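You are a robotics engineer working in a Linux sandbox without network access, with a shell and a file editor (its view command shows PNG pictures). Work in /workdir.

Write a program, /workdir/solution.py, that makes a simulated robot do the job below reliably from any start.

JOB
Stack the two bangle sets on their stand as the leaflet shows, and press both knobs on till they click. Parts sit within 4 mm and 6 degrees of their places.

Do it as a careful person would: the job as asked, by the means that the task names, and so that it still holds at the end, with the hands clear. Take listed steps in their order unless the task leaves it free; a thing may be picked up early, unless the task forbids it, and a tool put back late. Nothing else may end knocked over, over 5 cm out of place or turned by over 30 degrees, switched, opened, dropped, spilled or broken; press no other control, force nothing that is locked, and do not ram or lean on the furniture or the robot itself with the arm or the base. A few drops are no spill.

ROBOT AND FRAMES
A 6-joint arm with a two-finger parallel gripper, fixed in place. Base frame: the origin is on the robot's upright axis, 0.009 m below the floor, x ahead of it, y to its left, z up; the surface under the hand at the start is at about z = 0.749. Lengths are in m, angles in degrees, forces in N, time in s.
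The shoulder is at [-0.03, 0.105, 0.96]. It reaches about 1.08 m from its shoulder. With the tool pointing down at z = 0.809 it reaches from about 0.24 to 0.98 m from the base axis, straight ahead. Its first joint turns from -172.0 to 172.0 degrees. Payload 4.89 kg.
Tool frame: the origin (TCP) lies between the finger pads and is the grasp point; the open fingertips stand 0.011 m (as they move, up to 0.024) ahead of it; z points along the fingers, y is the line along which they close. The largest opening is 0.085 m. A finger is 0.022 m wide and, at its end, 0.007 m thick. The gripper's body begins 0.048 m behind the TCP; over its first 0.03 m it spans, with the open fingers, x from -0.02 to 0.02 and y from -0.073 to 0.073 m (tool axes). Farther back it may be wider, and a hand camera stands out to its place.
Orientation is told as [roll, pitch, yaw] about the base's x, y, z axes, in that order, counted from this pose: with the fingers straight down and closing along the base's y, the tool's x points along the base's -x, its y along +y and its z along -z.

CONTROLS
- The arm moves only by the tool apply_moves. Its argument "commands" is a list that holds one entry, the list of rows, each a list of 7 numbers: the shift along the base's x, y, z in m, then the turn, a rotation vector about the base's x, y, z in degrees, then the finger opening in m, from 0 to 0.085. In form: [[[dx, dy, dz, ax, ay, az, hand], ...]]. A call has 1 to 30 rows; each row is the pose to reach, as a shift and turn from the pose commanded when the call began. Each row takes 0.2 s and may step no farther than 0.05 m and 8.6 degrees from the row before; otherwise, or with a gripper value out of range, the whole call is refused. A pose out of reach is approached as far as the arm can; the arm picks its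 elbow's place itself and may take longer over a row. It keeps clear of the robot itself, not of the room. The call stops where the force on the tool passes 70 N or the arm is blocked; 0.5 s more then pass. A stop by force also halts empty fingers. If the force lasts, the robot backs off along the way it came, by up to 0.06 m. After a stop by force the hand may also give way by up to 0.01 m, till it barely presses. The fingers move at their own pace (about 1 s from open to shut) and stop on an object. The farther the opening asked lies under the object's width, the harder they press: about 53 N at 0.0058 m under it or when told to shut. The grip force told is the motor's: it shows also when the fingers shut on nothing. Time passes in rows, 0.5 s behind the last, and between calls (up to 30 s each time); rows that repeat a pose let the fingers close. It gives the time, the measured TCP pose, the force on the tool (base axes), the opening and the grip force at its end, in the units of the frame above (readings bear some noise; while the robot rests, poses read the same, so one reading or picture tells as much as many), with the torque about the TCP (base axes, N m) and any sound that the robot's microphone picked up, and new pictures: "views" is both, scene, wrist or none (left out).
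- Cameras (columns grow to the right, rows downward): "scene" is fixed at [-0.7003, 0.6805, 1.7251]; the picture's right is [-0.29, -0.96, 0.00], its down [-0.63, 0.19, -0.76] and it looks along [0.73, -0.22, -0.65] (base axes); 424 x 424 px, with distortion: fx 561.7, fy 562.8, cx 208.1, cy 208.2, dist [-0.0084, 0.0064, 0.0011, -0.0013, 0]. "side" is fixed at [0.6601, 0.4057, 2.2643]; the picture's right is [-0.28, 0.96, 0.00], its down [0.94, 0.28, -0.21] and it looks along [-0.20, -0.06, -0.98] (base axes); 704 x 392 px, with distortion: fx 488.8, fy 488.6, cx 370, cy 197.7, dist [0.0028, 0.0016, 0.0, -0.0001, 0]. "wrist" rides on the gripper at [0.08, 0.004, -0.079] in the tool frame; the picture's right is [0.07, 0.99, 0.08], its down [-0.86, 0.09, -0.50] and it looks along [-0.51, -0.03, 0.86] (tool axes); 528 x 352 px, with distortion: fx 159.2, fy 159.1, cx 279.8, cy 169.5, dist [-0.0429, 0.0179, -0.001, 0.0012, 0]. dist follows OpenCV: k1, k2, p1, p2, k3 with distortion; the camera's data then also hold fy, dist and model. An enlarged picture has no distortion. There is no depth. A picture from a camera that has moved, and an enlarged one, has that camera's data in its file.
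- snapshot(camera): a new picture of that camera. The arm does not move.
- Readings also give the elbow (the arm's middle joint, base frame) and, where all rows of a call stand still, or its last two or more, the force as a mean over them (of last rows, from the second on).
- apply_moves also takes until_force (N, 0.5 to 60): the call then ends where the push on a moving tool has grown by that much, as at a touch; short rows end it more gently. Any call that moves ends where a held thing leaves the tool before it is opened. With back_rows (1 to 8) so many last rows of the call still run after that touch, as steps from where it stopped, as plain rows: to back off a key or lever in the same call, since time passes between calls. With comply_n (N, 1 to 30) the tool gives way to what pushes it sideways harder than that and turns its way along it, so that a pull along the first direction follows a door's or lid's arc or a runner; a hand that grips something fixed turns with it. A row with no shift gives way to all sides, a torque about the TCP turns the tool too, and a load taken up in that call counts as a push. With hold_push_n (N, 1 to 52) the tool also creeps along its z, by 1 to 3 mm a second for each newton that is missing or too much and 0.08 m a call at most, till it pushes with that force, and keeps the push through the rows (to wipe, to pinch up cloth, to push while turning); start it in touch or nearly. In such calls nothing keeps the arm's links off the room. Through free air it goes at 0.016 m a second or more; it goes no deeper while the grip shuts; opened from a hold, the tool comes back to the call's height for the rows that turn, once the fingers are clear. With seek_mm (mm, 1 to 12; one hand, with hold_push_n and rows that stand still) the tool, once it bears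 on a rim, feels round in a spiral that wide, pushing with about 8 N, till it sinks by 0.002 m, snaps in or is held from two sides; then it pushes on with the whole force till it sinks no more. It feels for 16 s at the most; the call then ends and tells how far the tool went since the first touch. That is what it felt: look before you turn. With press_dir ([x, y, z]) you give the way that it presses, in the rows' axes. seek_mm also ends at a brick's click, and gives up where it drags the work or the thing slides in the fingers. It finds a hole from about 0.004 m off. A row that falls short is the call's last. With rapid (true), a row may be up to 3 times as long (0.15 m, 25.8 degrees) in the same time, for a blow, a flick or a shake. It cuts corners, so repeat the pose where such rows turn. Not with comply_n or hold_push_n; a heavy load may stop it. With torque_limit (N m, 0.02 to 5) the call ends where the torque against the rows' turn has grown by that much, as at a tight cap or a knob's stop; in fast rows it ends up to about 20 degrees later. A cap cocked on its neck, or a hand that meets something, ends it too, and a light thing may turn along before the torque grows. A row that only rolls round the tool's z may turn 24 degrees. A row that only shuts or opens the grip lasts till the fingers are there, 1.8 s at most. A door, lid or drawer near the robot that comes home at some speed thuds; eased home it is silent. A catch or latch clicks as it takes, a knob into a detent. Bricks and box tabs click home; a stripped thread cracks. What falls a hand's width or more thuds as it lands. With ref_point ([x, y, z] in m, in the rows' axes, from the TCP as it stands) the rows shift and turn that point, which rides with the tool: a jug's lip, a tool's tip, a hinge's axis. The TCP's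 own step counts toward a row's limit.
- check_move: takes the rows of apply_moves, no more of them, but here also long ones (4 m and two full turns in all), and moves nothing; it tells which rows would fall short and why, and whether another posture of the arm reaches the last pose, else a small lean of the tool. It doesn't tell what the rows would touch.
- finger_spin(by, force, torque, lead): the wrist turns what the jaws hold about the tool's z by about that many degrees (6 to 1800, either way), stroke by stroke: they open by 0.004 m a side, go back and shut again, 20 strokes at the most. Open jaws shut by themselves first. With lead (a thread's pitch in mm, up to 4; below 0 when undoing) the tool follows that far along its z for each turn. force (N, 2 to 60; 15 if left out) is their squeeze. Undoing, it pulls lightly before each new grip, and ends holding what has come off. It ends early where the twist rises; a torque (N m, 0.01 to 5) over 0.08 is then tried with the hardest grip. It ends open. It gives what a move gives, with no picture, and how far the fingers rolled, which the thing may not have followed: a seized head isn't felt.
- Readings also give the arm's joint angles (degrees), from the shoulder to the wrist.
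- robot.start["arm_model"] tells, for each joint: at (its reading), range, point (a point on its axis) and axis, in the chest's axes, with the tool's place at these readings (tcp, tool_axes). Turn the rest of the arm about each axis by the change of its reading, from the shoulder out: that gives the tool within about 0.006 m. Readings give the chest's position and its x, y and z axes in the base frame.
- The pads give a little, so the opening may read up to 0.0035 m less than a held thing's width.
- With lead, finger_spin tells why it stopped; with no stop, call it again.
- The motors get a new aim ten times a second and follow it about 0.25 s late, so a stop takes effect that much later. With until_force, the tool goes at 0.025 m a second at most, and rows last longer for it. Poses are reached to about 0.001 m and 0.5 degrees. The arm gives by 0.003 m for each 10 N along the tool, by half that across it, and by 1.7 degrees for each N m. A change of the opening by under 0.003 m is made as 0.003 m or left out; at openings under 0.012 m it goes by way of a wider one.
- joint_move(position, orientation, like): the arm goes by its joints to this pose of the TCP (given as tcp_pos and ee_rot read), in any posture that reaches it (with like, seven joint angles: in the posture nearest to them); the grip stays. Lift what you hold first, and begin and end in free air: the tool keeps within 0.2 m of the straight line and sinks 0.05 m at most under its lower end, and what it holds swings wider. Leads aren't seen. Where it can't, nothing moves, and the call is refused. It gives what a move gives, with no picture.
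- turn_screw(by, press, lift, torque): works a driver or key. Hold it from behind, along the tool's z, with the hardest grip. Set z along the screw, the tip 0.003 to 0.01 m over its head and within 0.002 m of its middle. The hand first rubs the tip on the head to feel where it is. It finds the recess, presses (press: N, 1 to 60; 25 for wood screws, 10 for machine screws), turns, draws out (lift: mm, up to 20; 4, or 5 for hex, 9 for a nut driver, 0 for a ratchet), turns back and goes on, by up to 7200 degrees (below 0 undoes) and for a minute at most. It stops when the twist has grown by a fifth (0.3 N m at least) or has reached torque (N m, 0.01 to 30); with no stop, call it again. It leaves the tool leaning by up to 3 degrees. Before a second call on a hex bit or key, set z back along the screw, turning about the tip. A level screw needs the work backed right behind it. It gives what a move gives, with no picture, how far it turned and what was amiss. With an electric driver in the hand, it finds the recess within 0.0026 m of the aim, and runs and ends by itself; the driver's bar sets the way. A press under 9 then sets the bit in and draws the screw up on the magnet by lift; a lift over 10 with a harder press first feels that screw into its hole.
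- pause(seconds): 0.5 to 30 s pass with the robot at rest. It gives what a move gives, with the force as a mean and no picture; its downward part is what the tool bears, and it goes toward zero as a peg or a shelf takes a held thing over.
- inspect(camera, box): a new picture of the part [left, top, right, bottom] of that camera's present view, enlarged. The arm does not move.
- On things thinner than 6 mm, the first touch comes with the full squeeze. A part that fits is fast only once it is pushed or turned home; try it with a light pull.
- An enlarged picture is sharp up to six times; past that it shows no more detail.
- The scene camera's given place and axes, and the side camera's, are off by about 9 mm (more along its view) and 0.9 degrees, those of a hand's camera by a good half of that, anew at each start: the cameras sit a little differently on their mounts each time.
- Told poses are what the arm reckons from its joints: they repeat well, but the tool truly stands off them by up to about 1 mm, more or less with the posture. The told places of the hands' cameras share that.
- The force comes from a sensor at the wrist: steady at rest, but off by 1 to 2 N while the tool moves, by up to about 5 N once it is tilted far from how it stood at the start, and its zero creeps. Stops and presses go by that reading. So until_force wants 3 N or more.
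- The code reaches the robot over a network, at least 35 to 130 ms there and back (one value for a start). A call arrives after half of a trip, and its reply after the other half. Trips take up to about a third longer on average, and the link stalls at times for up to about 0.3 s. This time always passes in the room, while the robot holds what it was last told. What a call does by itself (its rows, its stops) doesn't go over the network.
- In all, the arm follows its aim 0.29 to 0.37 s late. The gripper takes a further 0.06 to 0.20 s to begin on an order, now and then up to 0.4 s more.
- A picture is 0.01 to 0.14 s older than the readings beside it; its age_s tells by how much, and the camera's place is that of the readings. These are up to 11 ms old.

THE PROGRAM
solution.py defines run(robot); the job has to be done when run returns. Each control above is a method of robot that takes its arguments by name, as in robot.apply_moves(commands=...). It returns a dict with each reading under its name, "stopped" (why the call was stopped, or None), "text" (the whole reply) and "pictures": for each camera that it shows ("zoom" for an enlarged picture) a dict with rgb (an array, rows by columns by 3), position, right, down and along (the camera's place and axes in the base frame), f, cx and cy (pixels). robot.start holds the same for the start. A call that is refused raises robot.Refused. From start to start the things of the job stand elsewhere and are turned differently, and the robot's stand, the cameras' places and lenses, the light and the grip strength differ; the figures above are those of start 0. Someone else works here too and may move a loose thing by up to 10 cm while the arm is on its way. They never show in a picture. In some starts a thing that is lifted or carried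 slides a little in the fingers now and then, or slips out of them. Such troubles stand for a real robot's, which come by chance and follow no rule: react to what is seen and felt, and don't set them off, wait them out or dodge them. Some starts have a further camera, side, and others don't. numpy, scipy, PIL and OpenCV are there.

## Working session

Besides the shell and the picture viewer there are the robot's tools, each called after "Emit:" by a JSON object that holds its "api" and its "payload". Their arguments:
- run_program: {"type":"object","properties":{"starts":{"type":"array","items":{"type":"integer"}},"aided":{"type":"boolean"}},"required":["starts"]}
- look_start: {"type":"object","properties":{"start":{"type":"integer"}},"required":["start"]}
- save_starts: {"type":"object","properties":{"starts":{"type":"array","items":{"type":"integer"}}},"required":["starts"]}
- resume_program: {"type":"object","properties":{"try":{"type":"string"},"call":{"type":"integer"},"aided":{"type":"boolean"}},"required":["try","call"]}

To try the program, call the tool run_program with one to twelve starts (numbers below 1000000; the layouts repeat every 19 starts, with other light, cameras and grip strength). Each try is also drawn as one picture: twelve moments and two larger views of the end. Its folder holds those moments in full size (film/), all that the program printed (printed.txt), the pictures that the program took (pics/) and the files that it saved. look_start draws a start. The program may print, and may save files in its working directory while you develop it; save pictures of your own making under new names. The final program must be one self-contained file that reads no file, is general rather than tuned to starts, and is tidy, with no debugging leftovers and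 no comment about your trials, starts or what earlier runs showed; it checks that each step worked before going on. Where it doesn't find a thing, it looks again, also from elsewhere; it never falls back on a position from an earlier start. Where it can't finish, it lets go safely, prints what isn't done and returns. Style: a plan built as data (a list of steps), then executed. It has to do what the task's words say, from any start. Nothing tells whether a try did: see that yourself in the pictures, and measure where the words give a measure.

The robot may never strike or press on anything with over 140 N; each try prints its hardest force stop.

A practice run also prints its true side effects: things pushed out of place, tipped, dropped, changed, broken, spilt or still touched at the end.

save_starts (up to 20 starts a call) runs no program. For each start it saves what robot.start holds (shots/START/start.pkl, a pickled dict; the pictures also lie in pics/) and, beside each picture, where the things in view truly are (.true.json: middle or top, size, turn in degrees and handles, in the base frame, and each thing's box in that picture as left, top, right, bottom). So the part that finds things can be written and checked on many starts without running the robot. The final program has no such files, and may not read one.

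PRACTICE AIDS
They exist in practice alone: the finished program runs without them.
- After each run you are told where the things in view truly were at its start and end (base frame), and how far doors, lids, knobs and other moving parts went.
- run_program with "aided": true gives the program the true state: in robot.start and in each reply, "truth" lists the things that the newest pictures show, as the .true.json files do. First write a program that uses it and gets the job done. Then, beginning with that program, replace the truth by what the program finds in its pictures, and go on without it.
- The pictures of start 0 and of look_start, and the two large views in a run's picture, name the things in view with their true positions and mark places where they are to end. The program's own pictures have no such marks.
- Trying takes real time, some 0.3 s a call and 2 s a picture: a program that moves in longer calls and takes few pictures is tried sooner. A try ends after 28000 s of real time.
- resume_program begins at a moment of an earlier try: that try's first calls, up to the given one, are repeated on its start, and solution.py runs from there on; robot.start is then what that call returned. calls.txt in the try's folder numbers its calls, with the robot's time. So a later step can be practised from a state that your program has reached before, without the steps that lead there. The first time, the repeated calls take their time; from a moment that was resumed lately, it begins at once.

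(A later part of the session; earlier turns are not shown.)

Emit:
{"api": "run_program", "payload": {"starts": [46,50,51,52,53,54,55,56]}}

```text
start 46: the program ran to its end; ended at 462 s after 303 calls; force stops 0; side effects: none; picture: runs/022_start46/film.png
truly, at the start (base frame, m): bangle stand middle [0.555, 0.347, 0.796], turned -55.0 degrees; gold bangle middle [0.449, 0.504, 0.75], turned -166.0 degrees; gold bangle middle [0.492, 0.214, 0.75], turned -84.0 degrees; green bangle middle [0.335, 0.425, 0.748], turned -42.0 degrees; green bangle middle [0.41, 0.27, 0.748], turned 50.0 degrees; red bangle middle [0.662, 0.152, 0.748], turned 31.0 degrees; red bangle middle [0.908, 0.155, 0.748], turned -131.0 degrees; green bangle middle [0.649, -0.014, 0.748], turned -33.0 degrees; green bangle middle [0.613, 0.477, 0.748], turned 23.0 degrees; gold bangle middle [0.56, 0.544, 0.75], turned 151.0 degrees; gold bangle middle [0.709, 0.331, 0.75], turned 7.0 degrees; stand knob middle [0.404, 0.626, 0.759], turned -145.0 degrees; stand knob middle [0.421, 0.117, 0.759], turned -30.0 degrees
truly, at the end (base frame, m): bangle stand middle [0.555, 0.347, 0.796], turned -55.0 degrees; gold bangle middle [0.586, 0.303, 0.827], turned -169.0 degrees; gold bangle middle [0.587, 0.303, 0.774], turned -86.0 degrees; green bangle middle [0.586, 0.304, 0.813], turned -47.0 degrees; green bangle middle [0.523, 0.392, 0.788], turned 48.0 degrees; red bangle middle [0.586, 0.304, 0.8], turned 27.0 degrees; red bangle middle [0.524, 0.392, 0.8], turned -135.0 degrees; green bangle middle [0.524, 0.393, 0.813], turned -30.0 degrees; green bangle middle [0.587, 0.304, 0.788], turned 20.0 degrees; gold bangle middle [0.524, 0.392, 0.827],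 turned 152.0 degrees; gold bangle middle [0.525, 0.391, 0.774], turned 7.0 degrees; stand knob middle [0.524, 0.392, 0.858], turned -148.0 degrees; stand knob middle [0.586, 0.303, 0.858], turned -28.0 degrees; leaflet middle [0.792, 0.595, 0.869], turned -52.0 degrees; purple bangle middle [0.57, 0.635, 0.748], turned 130.0 degrees
Done: gold, green, red, green, gold and both knobs.

start 50: the program ran to its end; ended at 470 s after 290 calls; force stops 0; side effects: none; picture: runs/022_start50/film.png
truly, at the start (base frame, m): bangle stand middle [0.379, 0.304, 0.797], turned -141.0 degrees; gold bangle middle [0.623, 0.311, 0.753], turned -123.0 degrees; gold bangle middle [0.471, 0.655, 0.753], turned 28.0 degrees; green bangle middle [0.726, -0.058, 0.751], turned -43.0 degrees; green bangle middle [0.491, 0.21, 0.751], turned 106.0 degrees; red bangle middle [0.522, 0.089, 0.751], turned -168.0 degrees; red bangle middle [0.18, 0.471, 0.751], turned 63.0 degrees; green bangle middle [0.672, 0.111, 0.751], turned 73.0 degrees; green bangle middle [0.422, 0.507, 0.751], turned -18.0 degrees; gold bangle middle [0.588, -0.074, 0.753], turned -58.0 degrees; gold bangle middle [0.657, -0.002, 0.753], turned -172.0 degrees; stand knob middle [0.257, 0.58, 0.762], turned -151.0 degrees; stand knob middle [0.786, 0.122, 0.762], turned -45.0 degrees; face wash tube middle [0.439, -0.016, 0.839], turned 178.0 degrees; blue bangle middle [0.673, 0.181, 0.751], turned 147.0 degrees
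truly, at the end (base frame, m): bangle stand middle [0.379, 0.304, 0.797], turned -142.0 degrees; gold bangle middle [0.338, 0.272, 0.775], turned -128.0 degrees; gold bangle middle [0.42, 0.336, 0.775], turned 29.0 degrees; green bangle middle [0.42, 0.336, 0.812], turned -39.0 degrees; green bangle middle [0.339, 0.273, 0.789], turned 109.0 degrees; red bangle middle [0.339, 0.272, 0.8], turned -170.0 degrees; red bangle middle [0.42, 0.335, 0.8], turned 65.0 degrees; green bangle middle [0.338, 0.272, 0.812], turned 69.0 degrees; green bangle middle [0.42, 0.336, 0.789], turned -19.0 degrees; gold bangle middle [0.42, 0.336, 0.826], turned -59.0 degrees; gold bangle middle [0.34, 0.273, 0.826], turned -173.0 degrees; stand knob middle [0.339, 0.272, 0.855], turned -155.0 degrees; stand knob middle [0.42, 0.335, 0.855], turned -48.0 degrees
Done: gold, green, red, green, gold and both knobs.

start 51: the program ran to its end; ended at 494 s after 315 calls; force stops 0; side effects: none; picture: runs/022_start51/film.png
truly, at the start (base frame, m): bangle stand middle [0.737, 0.297, 0.788], turned -71.0 degrees; gold bangle middle [0.71, 0.062, 0.743], turned -44.0 degrees; gold bangle middle [0.948, 0.295, 0.743], turned -38.0 degrees; green bangle middle [0.766, 0.466, 0.742], turned 149.0 degrees; green bangle middle [0.944, 0.021, 0.742], turned -114.0 degrees; red bangle middle [0.543, 0.507, 0.742], turned 0.0 degrees; red bangle middle [0.849, 0.137, 0.742], turned 116.0 degrees; green bangle middle [1.073, 0.068, 0.742], turned 144.0 degrees; green bangle middle [0.836, 0.371, 0.742], turned -96.0 degrees; gold bangle middle [0.358, 0.483, 0.743], turned 6.0 degrees; gold bangle middle [0.669, 0.518, 0.743], turned 133.0 degrees; stand knob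 middle [0.686, 0.656, 0.752], turned 114.0 degrees; stand knob middle [0.641, 0.158, 0.752], turned 136.0 degrees
truly, at the end (base frame, m): bangle stand middle [0.737, 0.297, 0.788], turned -71.0 degrees; gold bangle middle [0.753, 0.246, 0.819], turned -48.0 degrees; gold bangle middle [0.754, 0.247, 0.766], turned -39.0 degrees; green bangle middle [0.721, 0.347, 0.78], turned -179.0 degrees; green bangle middle [0.753, 0.246, 0.805], turned -118.0 degrees; red bangle middle [0.719, 0.347, 0.793], turned 2.0 degrees; red bangle middle [0.753, 0.247, 0.793], turned 114.0 degrees; green bangle middle [0.719, 0.347, 0.805], turned 145.0 degrees; green bangle middle [0.754, 0.246, 0.78], turned -98.0 degrees; gold bangle middle [0.72, 0.346, 0.819], turned 8.0 degrees; gold bangle middle [0.72, 0.347, 0.766], turned 131.0 degrees; stand knob middle [0.72, 0.347, 0.849], turned 113.0 degrees; stand knob middle [0.754, 0.247, 0.849], turned 133.0 degrees; purple bangle middle [0.786, 0.595, 0.742], turned 143.0 degrees
put a green bangle on post 1 as layer 2: the part was not gripped
Done: gold, green, red, green, gold and both knobs.

start 52: the program ran to its end; ended at 529 s after 313 calls; force stops 0; side effects: none; picture: runs/022_start52/film.png
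truly, at the start (base frame, m): bangle stand middle [0.416, 0.402, 0.807], turned -51.0 degrees; gold bangle middle [0.314, 0.562, 0.757], turned -103.0 degrees; gold bangle middle [0.449, 0.106, 0.757], turned -4.0 degrees; green bangle middle [0.308, 0.822, 0.755], turned 139.0 degrees; green bangle middle [0.557, 0.081, 0.755], turned 24.0 degrees; red bangle middle [0.52, 0.442, 0.755], turned -73.0 degrees; red bangle middle [0.659, 0.083, 0.755], turned 65.0 degrees; green bangle middle [0.122, 0.736, 0.755], turned 112.0 degrees; green bangle middle [0.523, 0.575, 0.755], turned -105.0 degrees; gold bangle middle [0.091, 0.532, 0.757], turned 73.0 degrees; gold bangle middle [0.277, 0.331, 0.757], turned -86.0 degrees; stand knob middle [0.162, 0.612, 0.767], turned -94.0 degrees; stand knob middle [0.524, 0.237, 0.767], turned 32.0 degrees
truly, at the end (base frame, m): bangle stand middle [0.416, 0.402, 0.807], turned -51.0 degrees; gold bangle middle [0.453, 0.356, 0.782], turned -99.0 degrees; gold bangle middle [0.38, 0.447, 0.841], turned 1.0 degrees; green bangle middle [0.379, 0.447, 0.825], turned 134.0 degrees; green bangle middle [0.453, 0.357, 0.798], turned 27.0 degrees; red bangle middle [0.379, 0.447, 0.812], turned -64.0 degrees; red bangle middle [0.453, 0.356, 0.812], turned 61.0 degrees; green bangle middle [0.453, 0.356, 0.825], turned 115.0 degrees; green bangle middle [0.379, 0.447, 0.798], turned -106.0 degrees; gold bangle middle [0.453, 0.356, 0.841], turned 68.0 degrees; gold bangle middle [0.379, 0.447, 0.782], turned -82.0 degrees; stand knob middle [0.453, 0.356, 0.874], turned -95.0 degrees; stand knob middle [0.379, 0.447, 0.874], turned 30.0 degrees
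put a red bangle on post 2 as layer 3: the part was not gripped
Done: gold, green, red, green, gold and both knobs.

start 53: the program ran to its end; ended at 484 s after 301 calls; force stops 0; side effects: none; picture: runs/022_start53/film.png
truly, at the start (base frame, m): bangle stand middle [0.541, 0.277, 0.795], turned -75.0 degrees; gold bangle middle [0.306, 0.232, 0.75], turned -38.0 degrees; gold bangle middle [0.697, 0.245, 0.75], turned 75.0 degrees; green bangle middle [0.257, 0.598, 0.748], turned -90.0 degrees; green bangle middle [0.709, -0.05, 0.748], turned 178.0 degrees; red bangle middle [0.641, 0.013, 0.748], turned -166.0 degrees; red bangle middle [0.858, -0.032, 0.748], turned -124.0 degrees; green bangle middle [0.503, 0.48, 0.748], turned -109.0 degrees; green bangle middle [0.391, 0.146, 0.748], turned 68.0 degrees; gold bangle middle [0.398, 0.426, 0.75], turned 27.0 degrees; gold bangle middle [0.412, 0.073, 0.75], turned -176.0 degrees; stand knob middle [0.184, 0.516, 0.759], turned -110.0 degrees; stand knob middle [0.634, 0.363, 0.759], turned -144.0 degrees; blue bangle middle [0.781, 0.089, 0.748], turned 134.0 degrees
truly, at the end (base frame, m): bangle stand middle [0.541, 0.277, 0.795], turned -75.0 degrees; gold bangle middle [0.527, 0.329, 0.825], turned -36.0 degrees; gold bangle middle [0.527, 0.33, 0.773], turned 77.0 degrees; green bangle middle [0.554, 0.226, 0.811], turned -89.0 degrees; green bangle middle [0.527, 0.329, 0.811], turned 176.0 degrees; red bangle middle [0.528, 0.329, 0.799], turned -162.0 degrees; red bangle middle [0.555, 0.226, 0.799], turned -121.0 degrees; green bangle middle [0.554, 0.226, 0.787], turned -114.0 degrees; green bangle middle [0.527, 0.328, 0.787], turned 67.0 degrees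; gold bangle middle [0.553, 0.226, 0.773], turned 29.0 degrees; gold bangle middle [0.554, 0.227, 0.825], turned -172.0 degrees; stand knob middle [0.554, 0.226, 0.855], turned -132.0 degrees; stand knob middle [0.528, 0.329, 0.855], turned -143.0 degrees
Done: gold, green, red, green, gold and both knobs.

start 54: the program ran to its end; ended at 1191 s after 604 calls; force stops 0; side effects: none; picture: runs/022_start54/film.png
truly, at the start (base frame, m): bangle stand middle [0.38, 0.413, 0.798], turned -147.0 degrees; gold bangle middle [0.15, 0.75, 0.749], turned 178.0 degrees; gold bangle middle [0.203, 0.451, 0.749], turned -101.0 degrees; green bangle middle [0.911, 0.242, 0.748], turned 86.0 degrees; green bangle middle [0.466, 0.172, 0.748], turned -60.0 degrees; red bangle middle [0.63, 0.481, 0.748], turned -63.0 degrees; red bangle middle [0.55, 0.529, 0.748], turned -72.0 degrees; green bangle middle [0.354, 0.592, 0.748], turned -53.0 degrees; green bangle middle [0.751, 0.1, 0.748], turned 13.0 degrees; gold bangle middle [0.158, 0.616, 0.749], turned 113.0 degrees; gold bangle middle [0.563, 0.319, 0.749], turned -74.0 degrees; stand knob middle [0.413, 0.892, 0.759], turned -111.0 degrees; stand knob middle [0.812, 0.328, 0.759], turned -107.0 degrees
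truly, at the end (base frame, m): bangle stand middle [0.38, 0.412, 0.798], turned -149.0 degrees; gold bangle middle [0.15, 0.75, 0.749], turned 178.0 degrees; gold bangle middle [0.331, 0.383, 0.774], turned -104.0 degrees; green bangle middle [0.911, 0.242, 0.748], turned 86.0 degrees; green bangle middle [0.43, 0.442, 0.786], turned -37.0 degrees; red bangle middle [0.63, 0.481, 0.748], turned -63.0 degrees; red bangle middle [0.429, 0.441, 0.773], turned -72.0 degrees; green bangle middle [0.332, 0.383, 0.789], turned -56.0 degrees; green bangle middle [0.751, 0.1, 0.748], turned 13.0 degrees; gold bangle middle [0.158, 0.616, 0.749], turned 113.0 degrees; gold bangle middle [0.563, 0.319, 0.749], turned -74.0 degrees; stand knob middle [0.413, 0.892, 0.759], turned -111.0 degrees; stand knob middle [0.812, 0.328, 0.759], turned -107.0 degrees; leaflet middle [0.828, 0.646, 0.877], turned -47.0 degrees; blue bangle middle [0.736, 0.41, 0.748], turned 109.0 degrees
put a gold bangle on post 1 as layer 1: stopped in row 7: the held thing left the tool; the commanded pose is now the measured one
put a gold bangle on post 2 as layer 1: the part is not in its seat
put a red bangle on post 1 as layer 3: the part was no longer in its place
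put a red bangle on post 1 as layer 3: no such part was seen on the table
put a red bangle on post 1 as layer 3: no such part was seen on the table
put a red bangle on post 1 as layer 3: the part was no longer in its place
put a red bangle on post 1 as layer 3: no such part was seen on the table
put a red bangle on post 1 as layer 3: no such part was seen on the table
put a red bangle on post 1 as layer 3: the part was no longer in its place
put a red bangle on post 1 as layer 3: the part was no longer in its place
put a red bangle on post 1 as layer 3: the part was no longer in its place
put a red bangle on post 1 as layer 3: the part was no longer in its place
Not done: put a red bangle on post 1 as layer 3; put a red bangle on post 2 as layer 3; put a green bangle on post 1 as layer 4; put a green bangle on post 2 as layer 4; put a gold bangle on post 1 as layer 5; put a gold bangle on post 2 as layer 5; set a knob on post 1; press the knob on post 1 till it clicks; set a knob on post 2; press the knob on post 2 till it clicks

start 55: the program ran to its end; ended at 471 s after 291 calls; force stops 0; side effects: none; picture: runs/022_start55/film.png
truly, at the start (base frame, m): bangle stand middle [0.401, 0.401, 0.795], turned -137.0 degrees; gold bangle middle [0.374, 0.562, 0.75], turned 40.0 degrees; gold bangle middle [0.587, 0.474, 0.75], turned 131.0 degrees; green bangle middle [0.334, 0.786, 0.748], turned -13.0 degrees; green bangle middle [0.786, 0.033, 0.748], turned 170.0 degrees; red bangle middle [0.874, 0.155, 0.748], turned -52.0 degrees; red bangle middle [0.499, 0.624, 0.748], turned -132.0 degrees; green bangle middle [0.196, 0.785, 0.748], turned 110.0 degrees; green bangle middle [0.476, 0.073, 0.748], turned -12.0 degrees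; gold bangle middle [0.192, 0.645, 0.75], turned 109.0 degrees; gold bangle middle [0.628, 0.233, 0.75], turned 112.0 degrees; stand knob middle [0.409, 0.904, 0.759], turned -48.0 degrees; stand knob middle [0.397, 0.19, 0.759], turned 150.0 degrees
truly, at the end (base frame, m): bangle stand middle [0.401, 0.401, 0.795], turned -137.0 degrees; gold bangle middle [0.363, 0.364, 0.773], turned 37.0 degrees; gold bangle middle [0.441, 0.437, 0.773], turned 163.0 degrees; green bangle middle [0.441, 0.437, 0.786], turned -9.0 degrees; green bangle middle [0.44, 0.437, 0.811], turned 174.0 degrees; red bangle middle [0.44, 0.437, 0.799], turned -48.0 degrees; red bangle middle [0.362, 0.364, 0.799], turned -132.0 degrees; green bangle middle [0.363, 0.365, 0.811], turned 113.0 degrees; green bangle middle [0.363, 0.365, 0.786], turned -10.0 degrees; gold bangle middle [0.441, 0.437, 0.825], turned 108.0 degrees; gold bangle middle [0.362, 0.365, 0.825], turned 115.0 degrees; stand knob middle [0.44, 0.437, 0.855], turned -44.0 degrees; stand knob middle [0.363, 0.365, 0.855], turned 155.0 degrees
Done: gold, green, red, green, gold and both knobs.

start 56: the program ran to its end; ended at 473 s after 291 calls; force stops 0; side effects: none; picture: runs/022_start56/film.png
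truly, at the start (base frame, m): bangle stand middle [0.373, 0.252, 0.793], turned 145.0 degrees; gold bangle middle [0.278, 0.531, 0.743], turned -85.0 degrees; gold bangle middle [0.46, 0.493, 0.743], turned 44.0 degrees; green bangle middle [0.656, 0.473, 0.742], turned 129.0 degrees; green bangle middle [0.866, 0.127, 0.742], turned -25.0 degrees; red bangle middle [0.414, 0.758, 0.742], turned -89.0 degrees; red bangle middle [0.61, 0.331, 0.742], turned 25.0 degrees; green bangle middle [0.251, 0.67, 0.742], turned -139.0 degrees; green bangle middle [0.714, 0.27, 0.742], turned 40.0 degrees; gold bangle middle [0.426, 0.08, 0.743], turned -73.0 degrees; gold bangle middle [0.613, 0.209, 0.743], turned -107.0 degrees; stand knob middle [0.415, 0.59, 0.753], turned 102.0 degrees; stand knob middle [0.799, -0.027, 0.753], turned 57.0 degrees; toilet roll middle [0.585, 0.021, 0.784], turned 151.0 degrees
truly, at the end (base frame, m): bangle stand middle [0.373, 0.252, 0.793], turned 145.0 degrees; gold bangle middle [0.42, 0.219, 0.826], turned -86.0 degrees; gold bangle middle [0.326, 0.286, 0.826], turned 42.0 degrees; green bangle middle [0.42, 0.22, 0.784], turned 133.0 degrees; green bangle middle [0.42, 0.219, 0.811], turned -31.0 degrees; red bangle middle [0.42, 0.219, 0.797], turned -91.0 degrees; red bangle middle [0.326, 0.287, 0.797], turned 2.0 degrees; green bangle middle [0.326, 0.286, 0.811], turned -134.0 degrees; green bangle middle [0.326, 0.286, 0.784], turned 36.0 degrees; gold bangle middle [0.327, 0.287, 0.768], turned -76.0 degrees; gold bangle middle [0.419, 0.22, 0.768], turned -103.0 degrees; stand knob middle [0.326, 0.286, 0.859], turned 102.0 degrees; stand knob middle [0.42, 0.219, 0.859], turned 53.0 degrees; toilet roll middle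 [0.585, 0.021, 0.784], turned 151.0 degrees
Done: gold, green, red, green, gold and both knobs.
```

```bash
cd /workdir && ls && wc -l src/*.py && cat runs/022_start54/trace.txt | head -120
```

```text
build.sh
dev
mont.py
pics
runs
shots
solution.py
src
start0
summ.py
   58 src/00_head.py
  107 src/10_parts.py
  151 src/20_view.py
  117 src/30_stand.py
  182 src/40_loose.py
   80 src/50_leaflet.py
   52 src/55_clutter.py
  238 src/60_arm.py
  264 src/70_job.py
  288 src/80_hands.py
   48 src/90_plan.py
 1585 total
[44] cal errors=[0.0003 0.0006 0.0001 0.0002 0.0001 0.0001 0.0002 0.0002 0.0001]
[44] stand pins=[[0.3311 0.3823 0.8447] [0.4272 0.4447 0.8447]] scale=1.0415 z=0.7406 mount=[-0.0011 -0.      0.0046 -0.0063 -0.0064 -0.0022] parts=blgogogogogogogrgrgrgrknknpu
[47] icon hue=-77.148895 depth=0.69843364
[48] icon hue=-158.89476 depth=0.4338626
[49] icon hue=-20.639486 depth=0.6607258
[50] icon hue=-157.99294 depth=0.42355195
[51] icon hue=-77.180214 depth=0.7220931
[51] leaflet layers=['gold', 'green', 'red', 'green', 'gold']
[54] icon hue=-76.633514 depth=0.7038874
[55] icon hue=-159.64095 depth=0.4301499
[56] icon hue=-21.123219 depth=0.6612466
[57] icon hue=-157.6584 depth=0.4225198
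[58] icon hue=-77.14325 depth=0.7170464
[58] choose cost=0.0481 lean=0
[67] choose cost=3.0609 lean=0.5
[68] !! t=100.3 stopped in row 7: the held thing left the tool; the commanded pose is now the measured one heard=thud op=0.02 p=[0.2815, 0.4459, 0.8892] []
[68] TROUBLE step=put a gold bangle on post 1 as layer 1 why=stopped in row 7: the held thing left the tool; the commanded pose is now the measured one
[77] fallen kind=gold score=0.96562415 most=0.9694 foot=[0.2212 0.4537 0.0001] tilt=1.1609
[77] choose cost=0.2272 lean=0
[86] choose cost=3.0425 lean=0.2
[88] pin d=[[0.     0.0004 0.    ]]
[88] hold hold=[ 0.0004  0.      0.0228 -0.2   ] dx=-0.0004 y=-0.0 size=1.002 matched=0.9894
[91] down short=-0.0001
[94] sits tint=[ 0.1373 -0.7457]
[94] choose cost=0.0097 lean=0
[103] choose cost=3.0118 lean=0.1
[105] pin d=[[-0.0001  0.      0.    ]]
[105] hold hold=[-0.0004  0.      0.0227 -0.1   ] dx=-0.0003 y=-0.0001 size=0.9954 matched=0.5743
[105] slid found=[-0.0055 -0.0005  0.0302 -3.811 ] matched=0.6853
[110] down short=0.0537
[114] sits tint=[ 0.3113 -0.1126]
[114] TROUBLE step=put a gold bangle on post 2 as layer 1 why=the part is not in its seat
[117] choose cost=0.0222 lean=0.0
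[119] sits tint=[ 1.0238 -0.5314]
[119] choose cost=0.0264 lean=0
[128] choose cost=3.0424 lean=-0.2
[130] pin d=[[0.0004 0.0001 0.    ]]
[130] hold hold=[0.0005 0.     0.0226 0.2   ] dx=0.0003 y=-0.0004 size=1.0034 matched=0.9899
[133] down short=0.0004
[136] sits tint=[-0.399  -0.1791]
[136] choose cost=0.0152 lean=0
[145] choose cost=3.1527 lean=0.1
[147] pin d=[[0.0004 0.     0.    ]]
[147] hold hold=[ 0.0004  0.      0.0231 -0.1   ] dx=0.0001 y=-0.0003 size=1.0024 matched=1.0
[152] down short=-0.0005
[155] sits tint=[-0.7067 -0.21  ]
[187] choose cost=0.0233 lean=0
[189] TROUBLE step=put a red bangle on post 1 as layer 3 why=the part was no longer in its place
[195] fallen kind=red score=0.85145646 most=0.9697 foot=[0.6291 0.4816 0.0006] tilt=1.8572
[227] fallen kind=red score=0.8254983 most=0.9727 foot=[0.6293 0.4817 0.0003] tilt=0.925
[233] fallen kind=red score=0.34263524 most=0.9607 foot=[ 0.6292  0.4817 -0.0002] tilt=0.6907
[239] fallen kind=red score=0.40255293 most=0.9882 foot=[ 0.6292  0.4817 -0.    ] tilt=1.0683
[245] fallen kind=red score=0.7196409 most=0.9845 foot=[ 0.6293  0.4818 -0.0003] tilt=0.5255
[245] TROUBLE step=put a red bangle on post 1 as layer 3 why=no such part was seen on the table
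[283] fallen kind=red score=0.74998957 most=0.9787 foot=[0.6293 0.4817 0.0008] tilt=0.9629
[289] fallen kind=red score=0.3535711 most=0.9609 foot=[ 0.6293  0.4819 -0.    ] tilt=1.0534
[295] fallen kind=red score=0.3928151 most=0.9961 foot=[ 0.6294  0.4816 -0.0004] tilt=0.4273
[301] fallen kind=red score=0.68321043 most=0.9875 foot=[ 0.6294  0.482  -0.0006] tilt=0.0992
[301] TROUBLE step=put a red bangle on post 1 as layer 3 why=no such part was seen on the table
[333] fallen kind=red score=0.7173211 most=0.9879 foot=[0.6292 0.4815 0.    ] tilt=0.8848
[333] choose cost=4.2595 lean=0
[335] TROUBLE step=put a red bangle on post 1 as layer 3 why=the part was no longer in its place
[341] fallen kind=red score=0.8639788 most=0.9727 foot=[0.6292 0.4816 0.0003] tilt=1.4368
[379] fallen kind=red score=0.7395849 most=0.9848 foot=[ 0.6292  0.4817 -0.0002] tilt=1.0101
[385] fallen kind=red score=0.3824016 most=0.9752 foot=[0.6292 0.4818 0.    ] tilt=0.8304
[392] fallen kind=red score=0.43088642 most=0.9883 foot=[ 0.6296  0.4816 -0.0003] tilt=0.5298
[398] fallen kind=red score=0.657263 most=0.9907 foot=[ 0.6292  0.482  -0.0002] tilt=0.2221
[398] TROUBLE step=put a red bangle on post 1 as layer 3 why=no such part was seen on the table
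[430] fallen kind=red score=0.8595691 most=0.9697 foot=[0.6292 0.4818 0.0005] tilt=1.0107
[436] fallen kind=red score=0.3367473 most=0.9609 foot=[ 0.629   0.4817 -0.    ] tilt=0.9937
[443] fallen kind=red score=0.45375288 most=0.9922 foot=[ 0.6293  0.4816 -0.0001] tilt=0.6426
[449] fallen kind=red score=0.66227347 most=0.9906 foot=[ 0.6292  0.482  -0.0004] tilt=0.3314
[449] TROUBLE step=put a red bangle on post 1 as layer 3 why=no such part was seen on the table
[487] fallen kind=red score=0.81634384 most=0.9698 foot=[0.6295 0.4818 0.0003] tilt=0.9847
[487] choose cost=4.4482 lean=0
[489] TROUBLE step=put a red bangle on post 1 as layer 3 why=the part was no longer in its place
[495] fallen kind=red score=0.84813 most=0.9727 foot=[0.6293 0.4816 0.0006] tilt=1.2315
[521] choose cost=0.0232 lean=0
[523] TROUBLE step=put a red bangle on post 1 as layer 3 why=the part was no longer in its place
[529] fallen kind=red score=0.70398086 most=0.9788 foot=[0.6293 0.4816 0.0004] tilt=1.1819
[561] choose cost=0.0217 lean=0
[563] TROUBLE step=put a red bangle on post 1 as layer 3 why=the part was no longer in its place
[569] fallen kind=red score=0.842516 most=0.9697 foot=[ 0.6294  0.4818 -0.0001] tilt=1.3381
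[601] fallen kind=red score=0.8344955 most=0.9758 foot=[0.6295 0.4819 0.0002] tilt=0.433
[601] choose cost=4.057 lean=0
[603] TROUBLE step=put a red bangle on post 1 as layer 3 why=the part was no longer in its place
```

```bash
cd /workdir && cat src/00_head.py src/10_parts.py src/20_view.py src/40_loose.py
```

```text
"""Stack two bangle sets on their stand as the leaflet shows, and press the knobs on.

The hand camera surveys the table, is calibrated on the stand's brass pins and reads the
leaflet.  The leaflet's layers become a list of steps; each step is done, checked, and
tried again if it did not work.  Lengths are in m and angles in degrees unless noted.
"""
from collections import namedtuple
from dataclasses import dataclass, field, replace
from functools import cached_property
from itertools import combinations, product

import cv2
import numpy as np
from scipy import ndimage
from scipy.optimize import least_squares
from scipy.spatial import cKDTree
from scipy.spatial.transform import Rotation

UP = np.array([0.0, 0.0, 1.0])
ROUGH_TABLE_Z = 0.745       # only aims the first pictures; the height is then measured


class Trouble(Exception):
    """A step did not work out."""


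def unit(v):
    return v / np.maximum(np.linalg.norm(v, axis=-1, keepdims=True), 1e-12)


def heading(degrees):
    a = np.radians(degrees)
    return np.array([np.cos(a), np.sin(a), 0.0])


def bearing(v):
    return np.degrees(np.arctan2(v[1], v[0]))


def wrap(degrees):
    return (degrees + 180.0) % 360.0 - 180.0


def at_height(point, z):
    return np.array([point[0], point[1], z])


def apart(a, b):
    """Distance between two points as seen from above."""
    return float(np.hypot(a[0] - b[0], a[1] - b[1]))


def frame_about(axis):
    """The least rotation that takes the vertical to this axis."""
    hinge = np.cross(UP, axis) + [1e-12, 0.0, 0.0]
    return Rotation.from_rotvec(unit(hinge) * np.arccos(np.clip(axis[2], -1, 1))).as_matrix()


# ---------------------------------------------------------------- the parts

# Each part is a solid of revolution.  Profiles are (radius, height) in mm at scale 1:
# `solids` are convex pieces, `bore` is the hole.  The scale is measured on the stand.
Shape = namedtuple("Shape", "solids bore height")
WIDE_BANGLE = Shape([[(28.8, 0.3), (29.5, 1.6), (29.5, 14.4), (28.8, 15.7)]],
                    [(26.0, 0.6), (26.0, 14.8), (26.6, 15.8)], 0.016)
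SLIM_BANGLE = Shape([[(28.2, 0.3), (29.0, 2.5), (29.5, 6.5), (29.0, 10.5), (28.2, 12.7)]],
                    [(26.0, 0.6), (26.0, 12.4)], 0.013)
SHAPES = {
    "gold": WIDE_BANGLE, "green": SLIM_BANGLE, "red": SLIM_BANGLE,
    "blue": SLIM_BANGLE, "purple": SLIM_BANGLE,
    "knob": Shape([[(28.3, 0.0), (28.45, 5.0)],
                   [(8.0, 15.0), (12.5, 22.0), (12.5, 30.0), (7.0, 35.0)]], [], 0.035),
    "pin": Shape([[(4.0, 0.0), (4.0, 8.5), (3.0, 10.0)]], [], 0.010),
}
PART_RADIUS = 0.0295
POST_SPACING = 0.110
POST_RADIUS = 0.024
POST_TOP = 0.100
PLATE_TOP = 0.024
PLATE_HALF = (0.110, 0.055)


@dataclass(eq=False)
class Body:
    """A part in space: `foot` is the middle of its underside."""
    kind: str
    foot: np.ndarray
    scale: float
    axis: np.ndarray = field(default_factory=UP.copy)
    hidden: object = None       # optional test (eye, points) -> which of them can't be seen

    @property
    def shape(self):
        return SHAPES[self.kind]

    @property
    def height(self):
        return self.shape.height * self.scale

    @property
    def tilt(self):
        return float(np.degrees(np.arccos(np.clip(self.axis[2], -1, 1))))

    @cached_property
    def span(self):
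        """The heights of its lowest and its highest point."""
        radius, z = self.circles.T
        middles, dips = self.foot[2] + z * self.axis[2], radius * np.hypot(*self.axis[:2])
        return np.min(middles - dips), np.max(middles + dips)

    @property
    def top(self):
        return at_height(self.foot, self.span[1])

    @cached_property
    def frame(self):
        return frame_about(self.axis)

    @cached_property
    def circles(self):
        return np.array(sum(self.shape.solids, []) + self.shape.bore) * self.scale / 1000

    def points(self, marks, turn=0.0):
        """Places of marks, given as (circle numbers, angles in radians)."""
        radius, z = self.circles[marks[0]].T
        local = np.c_[radius * np.cos(marks[1] + turn), radius * np.sin(marks[1] + turn), z]
        return self.foot + local @ self.frame.T

    def outline(self, view, count=56):
        """Marks along the silhouette of each piece and of the bore, as this view sees them."""
        eye = (view.eye - self.foot) @ self.frame
        eye[2] = np.copysign(max(abs(eye[2]), 2 * self.height), eye[2])
        angles = np.arange(count) * 2 * np.pi / count
        outward = np.c_[np.cos(angles), np.sin(angles)]
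        swell = eye[2] / (eye[2] - self.circles[:, 1])
        centres, radii = np.outer(1 - swell, eye[:2]), self.circles[:, 0] * swell
        extent = outward @ centres.T + radii

        def within(rim):
            """Whether each mark on this rim lies inside each of the circles, as seen."""
            spots = centres[rim] + outward * radii[rim, None]
            return np.linalg.norm(spots[:, None] - centres, axis=2) <= radii + 1e-4

        numbers, turns, first = [], [], 0
        bore = len(self.circles) - len(self.shape.bore)
        for solid in self.shape.solids:
            own = np.arange(first, first + len(solid))
            rim = first + np.argmax(extent[:, own], 1)
            bare = ~np.delete(within(rim)[:, :bore], own, 1).any(1) | (first > 0 and eye[2] > 0)
            numbers.append(rim[bare])
            turns.append(angles[bare])
            first += len(solid)
        if self.shape.bore:
            rim = bore + np.argmin(extent[:, bore:], 1)
            through = within(rim)[:, bore:].all(1)
            numbers.append(rim[through])
            turns.append(angles[through])
        marks = np.concatenate(numbers), np.concatenate(turns)
        points = self.points(marks)
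        seen = view.shows(view.project(points), 2)
        if self.hidden:
            seen &= ~self.hidden(view.eye, points)
        return marks[0][seen], marks[1][seen]


# ---------------------------------------------------------------- pictures

TONES = np.array([[1 / 3, 1, 0], [1 / 3, -1, -1], [1 / 3, 0, 1]], np.float32)


class View:
    """An undistorted picture and its camera.

    `mount` is the error of the told camera pose (shift, rotation vector; camera axes).
    All hand camera views share one such array, so calibrating it corrects them all.
    """

    def __init__(self, picture, mount):
        self.rgb = np.asarray(picture["rgb"])
        self.f = picture["f"]
        self.middle = np.array([picture["cx"], picture["cy"]]) - 0.5
        u, _, vt = np.linalg.svd(np.array([picture[k] for k in ("right", "down", "along")]).T)
        self.told_axes = u @ vt
        self.told_eye = np.array(picture["position"], float)
        self.mount = mount

    @property
    def eye(self):
        return self.told_eye + self.told_axes @ self.mount[:3]

    @property
    def axes(self):
        return self.told_axes @ cv2.Rodrigues(self.mount[3:])[0]

    @cached_property
    def colours(self):
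        return cv2.GaussianBlur(self.rgb.astype(np.float32), (0, 0), 0.7) + 12

    @cached_property
    def tones(self):
        """Log brightness, redness and blueness of each pixel; shade alters only the first."""
        return np.log(self.colours) @ TONES

    def project(self, points):
        local = (np.asarray(points) - self.eye) @ self.axes
        return local[..., :2] / np.maximum(local[..., 2:], 1e-3) * self.f + self.middle

    def shows(self, pixels, margin=0):
        height, width = self.rgb.shape[:2]
        return np.all((pixels >= margin) & (pixels <= [width - 1 - margin, height - 1 - margin]), -1)

    def rays(self, pixels):
        flat = (np.asarray(pixels, float) - self.middle) / self.f
        return np.concatenate([flat, np.ones_like(flat[..., :1])], -1) @ self.axes.T

    def on_plane(self, pixels, z):
        rays = self.rays(pixels)
        return self.eye + rays * (z - self.eye[2]) / np.minimum(rays[..., 2:], -1e-3)

    def top_down(self, z, cell):
        """A grid of points on the level z, and the pixel at which each of them shows."""
        height, width = self.rgb.shape[:2]
        corners = self.on_plane([[0, 0], [width, 0], [0, height], [width, height]], z)[:, :2]
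        eye, span = self.eye[:2], 1.5 * abs(self.eye[2] - z)
        corners = np.clip(corners, eye - span, eye + span)
        xs, ys = (np.arange(a, b + 2 * cell, cell) for a, b in zip(corners.min(0), corners.max(0)))
        grid = np.stack(np.broadcast_arrays(xs[:, None], ys[None, :], z), -1)
        return grid, self.project(grid)


def sample(image, pixels):
    pixels = np.clip(pixels, -9, 9999).astype(np.float32)
    return cv2.remap(image, pixels[..., 0], pixels[..., 1], cv2.INTER_LINEAR,
                     borderMode=cv2.BORDER_REPLICATE)


def ring_mean(image, inner, outer):
    """Mean of the image over a ring (radii in pixels) round each pixel."""
    span = np.arange(-int(outer), int(outer) + 1)
    radius = np.hypot(span[:, None], span[None, :])
    kernel = ((radius >= inner) & (radius <= outer)).astype(np.float32)
    return cv2.filter2D(image, -1, kernel / kernel.sum(), borderType=cv2.BORDER_REPLICATE)


def peaks(score, spacing, least):
    """Indices of the local maxima over `least`, best first."""
    found = np.argwhere((score >= ndimage.maximum_filter(score, int(spacing))) & (score > least))
    return sorted(map(tuple, found), key=lambda index: -score[index])


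def edge_strength(view, pixels, normals, offsets):
    """How sharply the colour changes across an outline, at offsets along its normals."""
    along = pixels[:, None] + offsets[None, :, None] * normals[:, None]
    beside = (normals[:, ::-1] * [1, -1])[:, None]
    colours = sum(sample(view.colours, along + k * beside) for k in (-1.2, 0, 1.2))
    change = np.gradient(colours, offsets, axis=1) / ndimage.uniform_filter1d(colours, 49, axis=1)
    return np.linalg.norm(change @ TONES * [0.7, 1, 1], axis=2) * view.shows(along, 1)


def fit_outline(views, model, guess, spread):
    """Fit the parameters of model(parameters) -> Body to the edges in these views.

    Searches within `spread` of the guess, coarse to fine.  Returns the parameters and the
    share of the visible outline that then lies on an edge.
    """
    x, spread = np.array(guess, float), np.array(spread, float)
    trials = np.random.default_rng(0).uniform(-1, 1, (150 * len(x) ** 2, len(x)))
    trials[0] = 0

    def linearised():
        """For each view: outline pixels, their normals, and their shift for each parameter."""
        body, nudged = model(x), [model(x + d) for d in np.diag(spread * 0.01)]
        for view in views:
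            marks = body.outline(view)
            pixels = view.project(body.points(marks))
            tangent = unit(view.project(body.points(marks, 0.01)) - pixels)
            normals = tangent[:, ::-1] * [1, -1]
            shift = [np.sum((view.project(b.points(marks)) - pixels) * normals, 1) for b in nudged]
            if len(pixels):
                yield view, pixels, normals, np.array(shift).T * 100

    for share in (1.0, 0.45, 0.2, 0.1):
        score, widest = np.zeros(len(trials)), 0.0
        for view, pixels, normals, shift in linearised():
            moved = trials @ shift.T * share
            reach = min(np.abs(moved).max(), 150.0)
            widest = max(widest, reach)
            offsets = np.arange(-reach - 2, reach + 2.5, 0.5)
            edges = np.tanh(edge_strength(view, pixels, normals, offsets) / 0.08)
            edges = ndimage.maximum_filter1d(edges, 1 + 2 * int(reach * len(x) / 20), axis=1)
            index = np.clip(np.rint((moved - offsets[0]) * 2).astype(int), 0, len(offsets) - 1)
            score += edges[np.arange(len(pixels)), index].sum(1)
        x = x + trials[np.argmax(score)] * share * spread
        if widest < 5:
            break

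    offsets, matched = np.arange(-3, 3.1, 0.25), 0.0
    for _ in range(3):
        shifts, misses, weights = [], [], []
        for view, pixels, normals, shift in linearised():
            edges = edge_strength(view, pixels, normals, offsets)
            crest = edges >= ndimage.maximum_filter1d(edges, 7, axis=1)
            best = np.argmax(crest * edges / (1 + offsets ** 2), 1)
            shifts.append(shift)
            misses.append(offsets[best])
            weights.append(np.clip(edges[np.arange(len(best)), best] / 0.025 - 0.6, 0, 1))
        if not shifts:
            break
        shift, miss, weight = map(np.concatenate, (shifts, misses, weights))
        matched = float(np.sum(weight * (np.abs(miss) < 1.6)) / max(len(miss), 24))
        weight = weight / (1 + miss ** 2)
        normal = shift.T @ (shift * weight[:, None]) + np.eye(len(x))
        x = x + np.linalg.solve(normal, shift.T @ (weight * miss)) * spread
    return x, matched


# ---------------------------------------------------------------- finding loose parts

# Hue (degrees, in the redness-blueness plane, against the posts' cream) of each bangle,
# and how deep a part's colour is at the least where the picture shows it unblurred.
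HUES = {"red": 6, "gold": -56, "green": -136, "blue": 93, "purple": 52}
LEAST_DEPTHS = {"red": 0.42, "gold": 0.33, "green": 0.14, "blue": 0.2, "purple": 0.3, "knob": 0.1}
SURE_MATCH = 0.72           # share of an outline that has to lie on edges to count as a part
FAIR_MATCH = 0.52           # and to confirm a part that is already known


def colour_name(tint):
    """The bangle colour that a tint (redness, blueness) stands for; None if it is too pale."""
    name = min(HUES, key=lambda name: abs(wrap(bearing(tint) - HUES[name])))
    return name if np.linalg.norm(tint) > LEAST_DEPTHS[name] / 2 else None


def round_things(view, level, scale):
    """Places on a level round which the picture's edges run in part-sized circles."""
    cell = 0.0015 * scale
    grid, pixels = view.top_down(level + 0.006 * scale, cell)
    blur = max(0.4 * cell * view.f / (view.eye[2] - level), 0.3)
    tones = sample(cv2.GaussianBlur(view.tones, (0, 0), blur), pixels) * np.float32([0.7, 1, 1])
    slope = np.gradient(tones, axis=0) + 1j * np.gradient(tones, axis=1)
    grain = (slope ** 2).sum(2) / ((np.abs(slope) ** 2).sum(2) + 0.04 ** 2) * view.shows(pixels, 1)
    span = np.arange(-23, 24)
    offset = span[:, None] + 1j * span[None, :]
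    band = (np.abs(offset) > 15) & (np.abs(offset) < 22)
    kernel = band * np.exp(2j * np.angle(offset)) / band.sum()
    score = sum(cv2.filter2D(part(grain), -1, part(kernel), borderType=cv2.BORDER_CONSTANT)
                for part in (np.real, np.imag))
    return [at_height(grid[index], level) for index in peaks(score, 21, 0.27)[:24]]


def tones_round(view, body, radius, heights, arc=180):
    """Tones seen on circles (mm at scale 1) round a body's axis, within `arc` of its near side."""
    near = bearing((view.eye - body.foot) @ body.frame)
    local = np.array([heading(near + turn) * radius + UP * z
                      for z in heights for turn in np.linspace(-arc, arc, 40)])
    pixels = view.project(body.foot + local @ body.frame.T * body.scale / 1000)
    return sample(view.tones, pixels[None])[0]


def deepest_tint(tones, white, share=0.5):
    """Redness and blueness of the most deeply coloured share of these tones."""
    tints = tones.reshape(-1, 3)[:, 1:] - white
    depth = np.linalg.norm(tints, axis=1)
    return np.median(tints[depth >= np.quantile(depth, 1 - share)], 0)


class Palette:
    """The tones of the posts and of the table top, as this camera shows them in this light."""

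    def __init__(self, views, stand):
        def median_tone(middles, radii):
            points = np.array([middle + heading(turn) * radius for middle, turn, radius
                               in product(middles, range(0, 360, 10), radii)])
            pixels = [view.project(points) for view in views]
            return np.median(np.concatenate([sample(view.tones, spots[None])[0][view.shows(spots)]
                                             for view, spots in zip(views, pixels)]), 0)

        self.white = median_tone(stand.pins, [0.012])[1:]
        self.table = median_tone([at_height(stand.middle, stand.table_z)], [0.14, 0.17])

    def like_table(self, tones):
        off = tones - self.table
        glare = np.maximum(tones[..., 0] - 5.1, 0)      # very bright pixels lose their colour
        return (np.hypot(off[..., 1] / (0.065 + 0.35 * glare), off[..., 2] / 0.06) < 1) & (off[..., 0] > -0.8)

    def bare_table(self, view):
        """Mask of the pixels that show the bare table top: wide smooth patches of its colour."""
        tones = cv2.GaussianBlur(view.tones, (0, 0), 0.8)
        slope = np.linalg.norm(np.gradient(tones * [0.5, 1, 1], axis=(0, 1)), axis=(0, 3))
        patches, _ = ndimage.label(self.like_table(tones) & (slope < 0.014))
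        return np.float32((patches > 0) & (np.bincount(patches.ravel())[patches] > 1200))


def identify(view, spot, scale, white, least=SURE_MATCH):
    """The part that lies flat near this spot and how well it fits the picture, or (None, 0)."""
    def fitted(kind, guess, spread):
        def model(xy):
            return Body(kind, at_height(xy, spot[2]), scale)
        xy, matched = fit_outline([view], model, guess[:2], [spread, spread])
        return model(xy), matched

    rough = Body("knob", spot, scale)
    inside = np.median(tones_round(view, rough, 17, [7]), 0)
    around = np.quantile(tones_round(view, rough, 45, [3])[:, 0], 0.7)
    ring, ring_match = fitted("red", spot, 0.006)
    if inside[0] < around - 0.55 and inside[1] - white[0] > 0.1:
        knob, knob_match = fitted("knob", spot, 0.007)
        if knob_match > max(ring_match, 0.83 * least):
            return knob, knob_match
    kind = colour_name(deepest_tint(tones_round(view, ring, 27.7, [7, 11]), white))
    if kind and ring_match > 0.7 * least:
        ring, ring_match = fitted(kind, ring.foot, 0.003)
        if ring_match > least:
            return ring, ring_match
    return None, 0.0


def fully_shows(view, spot, scale):
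    rim = spot + np.array([heading(turn) for turn in range(0, 360, 45)]) * PART_RADIUS * scale
    return view.shows(view.project(np.r_[rim, rim + UP * 0.016]), 2).all()


def find_parts(views, stand, palette, least=SURE_MATCH):
    """The parts that lie flat on the table, each as the views that show it agree."""
    sightings = []
    for view in views:
        for spot in round_things(view, stand.table_z, stand.scale):
            if (fully_shows(view, spot, stand.scale) and stand.gap(spot[None])[0] > 0.015
                    and not stand.hides(view.eye, spot[None])[0]):
                part, matched = identify(view, spot, stand.scale, palette.white, least)
                if part and palette.like_table(tones_round(view, part, 45, [3])).mean() > 0.3:
                    sightings.append((matched * unit(view.eye - spot)[2], part))

    def support(sighting):
        weight, part = sighting
        return weight + sum(vote for vote, other in sightings
                            if other.kind == part.kind and apart(other.foot, part.foot) < 0.015)

    parts = []
    for _, part in sorted(sightings, key=support, reverse=True):
        if all(apart(part.foot, other.foot) > 0.03 for other in parts):
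            parts.append(part)
    return parts


def likeness(view, kind, palette):
    """For each pixel, whether it may show the rim of a part of this kind."""
    tints = view.tones[..., 1:] - palette.white
    hue, depth = bearing(np.moveaxis(tints, 2, 0)), np.linalg.norm(tints, axis=2)
    alike = (np.abs(wrap(hue - HUES.get(kind, 0))) < 32) & (depth > LEAST_DEPTHS[kind])
    alike = ndimage.binary_opening(alike & ~palette.like_table(view.tones))
    if kind == "knob":
        slope = np.linalg.norm(np.gradient(view.tones, axis=(0, 1)), axis=(0, 3))
        return ndimage.binary_dilation(alike) * np.clip(slope / 0.02 - 0.7, 0, 1)
    return alike


def find_fallen(views, kind, around, stand, palette, others):
    """A part of this kind, other than `others`, that lies near a point in any pose; or None."""
    cell, pad = 0.004, 12
    span, levels = np.arange(-0.16, 0.16, cell), np.arange(0, 0.14, cell)
    grid = np.stack(np.meshgrid(span, span, levels, indexing="ij"), -1) + at_height(around, stand.table_z)
    points, votes = grid.reshape(-1, 3), []
    for view in views:
        reach = 1 + int(cell * view.f / np.linalg.norm(view.eye - around))
        image = ndimage.maximum_filter(np.float32(likeness(view, kind, palette)), reach)
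        image = ndimage.uniform_filter(image, reach)
        pixels = view.project(points.reshape(len(span), -1, 3))
        votes.append((sample(image, pixels) * view.shows(pixels)).ravel())
    free = np.minimum(stand.gap(points), gap_to_cylinders(points, [part.top for part in others], 0.033)) > 0.001
    volume = (np.mean(votes, 0) ** 2).reshape(grid.shape[:3])
    anywhere, in_free_space = np.pad(volume, pad), np.pad(volume * free.reshape(volume.shape), pad)

    def mean_on_circle(padded, frame, radius):
        circle = np.array([heading(angle) for angle in range(0, 360, 15)]) @ frame.T * radius * stand.scale
        return sum(padded[i:i + len(span), j:j + len(span), k:k + len(levels)]
                   for i, j, k in np.rint(circle / cell).astype(int) + pad) / len(circle)

    guesses = []
    for tilt in range(0, 136 if kind == "knob" else 91, 15):
        for turn in np.linspace(0, 360, 1 + int(19 * np.sin(np.radians(tilt))), endpoint=False):
            frame = frame_about(heading(turn) * np.sin(np.radians(tilt)) + UP * np.cos(np.radians(tilt)))
            score = mean_on_circle(in_free_space, frame, 0.028) - 0.7 * mean_on_circle(anywhere, frame, 0.041)
            guesses.append((score.max(), points[score.argmax()], frame))

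    best, most = None, 0.78
    rim_height = stand.scale * (0.003 if kind == "knob" else SHAPES[kind].height / 2)
    for score, middle, frame in sorted(guesses, key=lambda guess: -guess[0])[:14]:
        def model(x):
            axis = unit(frame @ [x[3], x[4], 1])
            return Body(kind, middle + x[:3] - axis * rim_height, stand.scale, axis, stand.hides)

        x, matched = fit_outline(views, model, np.zeros(5), [0.004, 0.004, 0.007, 0.2, 0.2])
        if score > 0.15 and matched > most and model(x).span[0] > stand.table_z - 0.003:
            best, most = model(x), matched
    trace("fallen", kind=kind, score=max(g[0] for g in guesses), most=most, foot=best and best.foot - UP * stand.table_z, tilt=best and best.tilt, body=best, _around=around, _others=[(p.kind, p.foot) for p in others], _pins=stand.pins.copy(), _stacks=[list(k) for k in stand.stacks])
    return best
```

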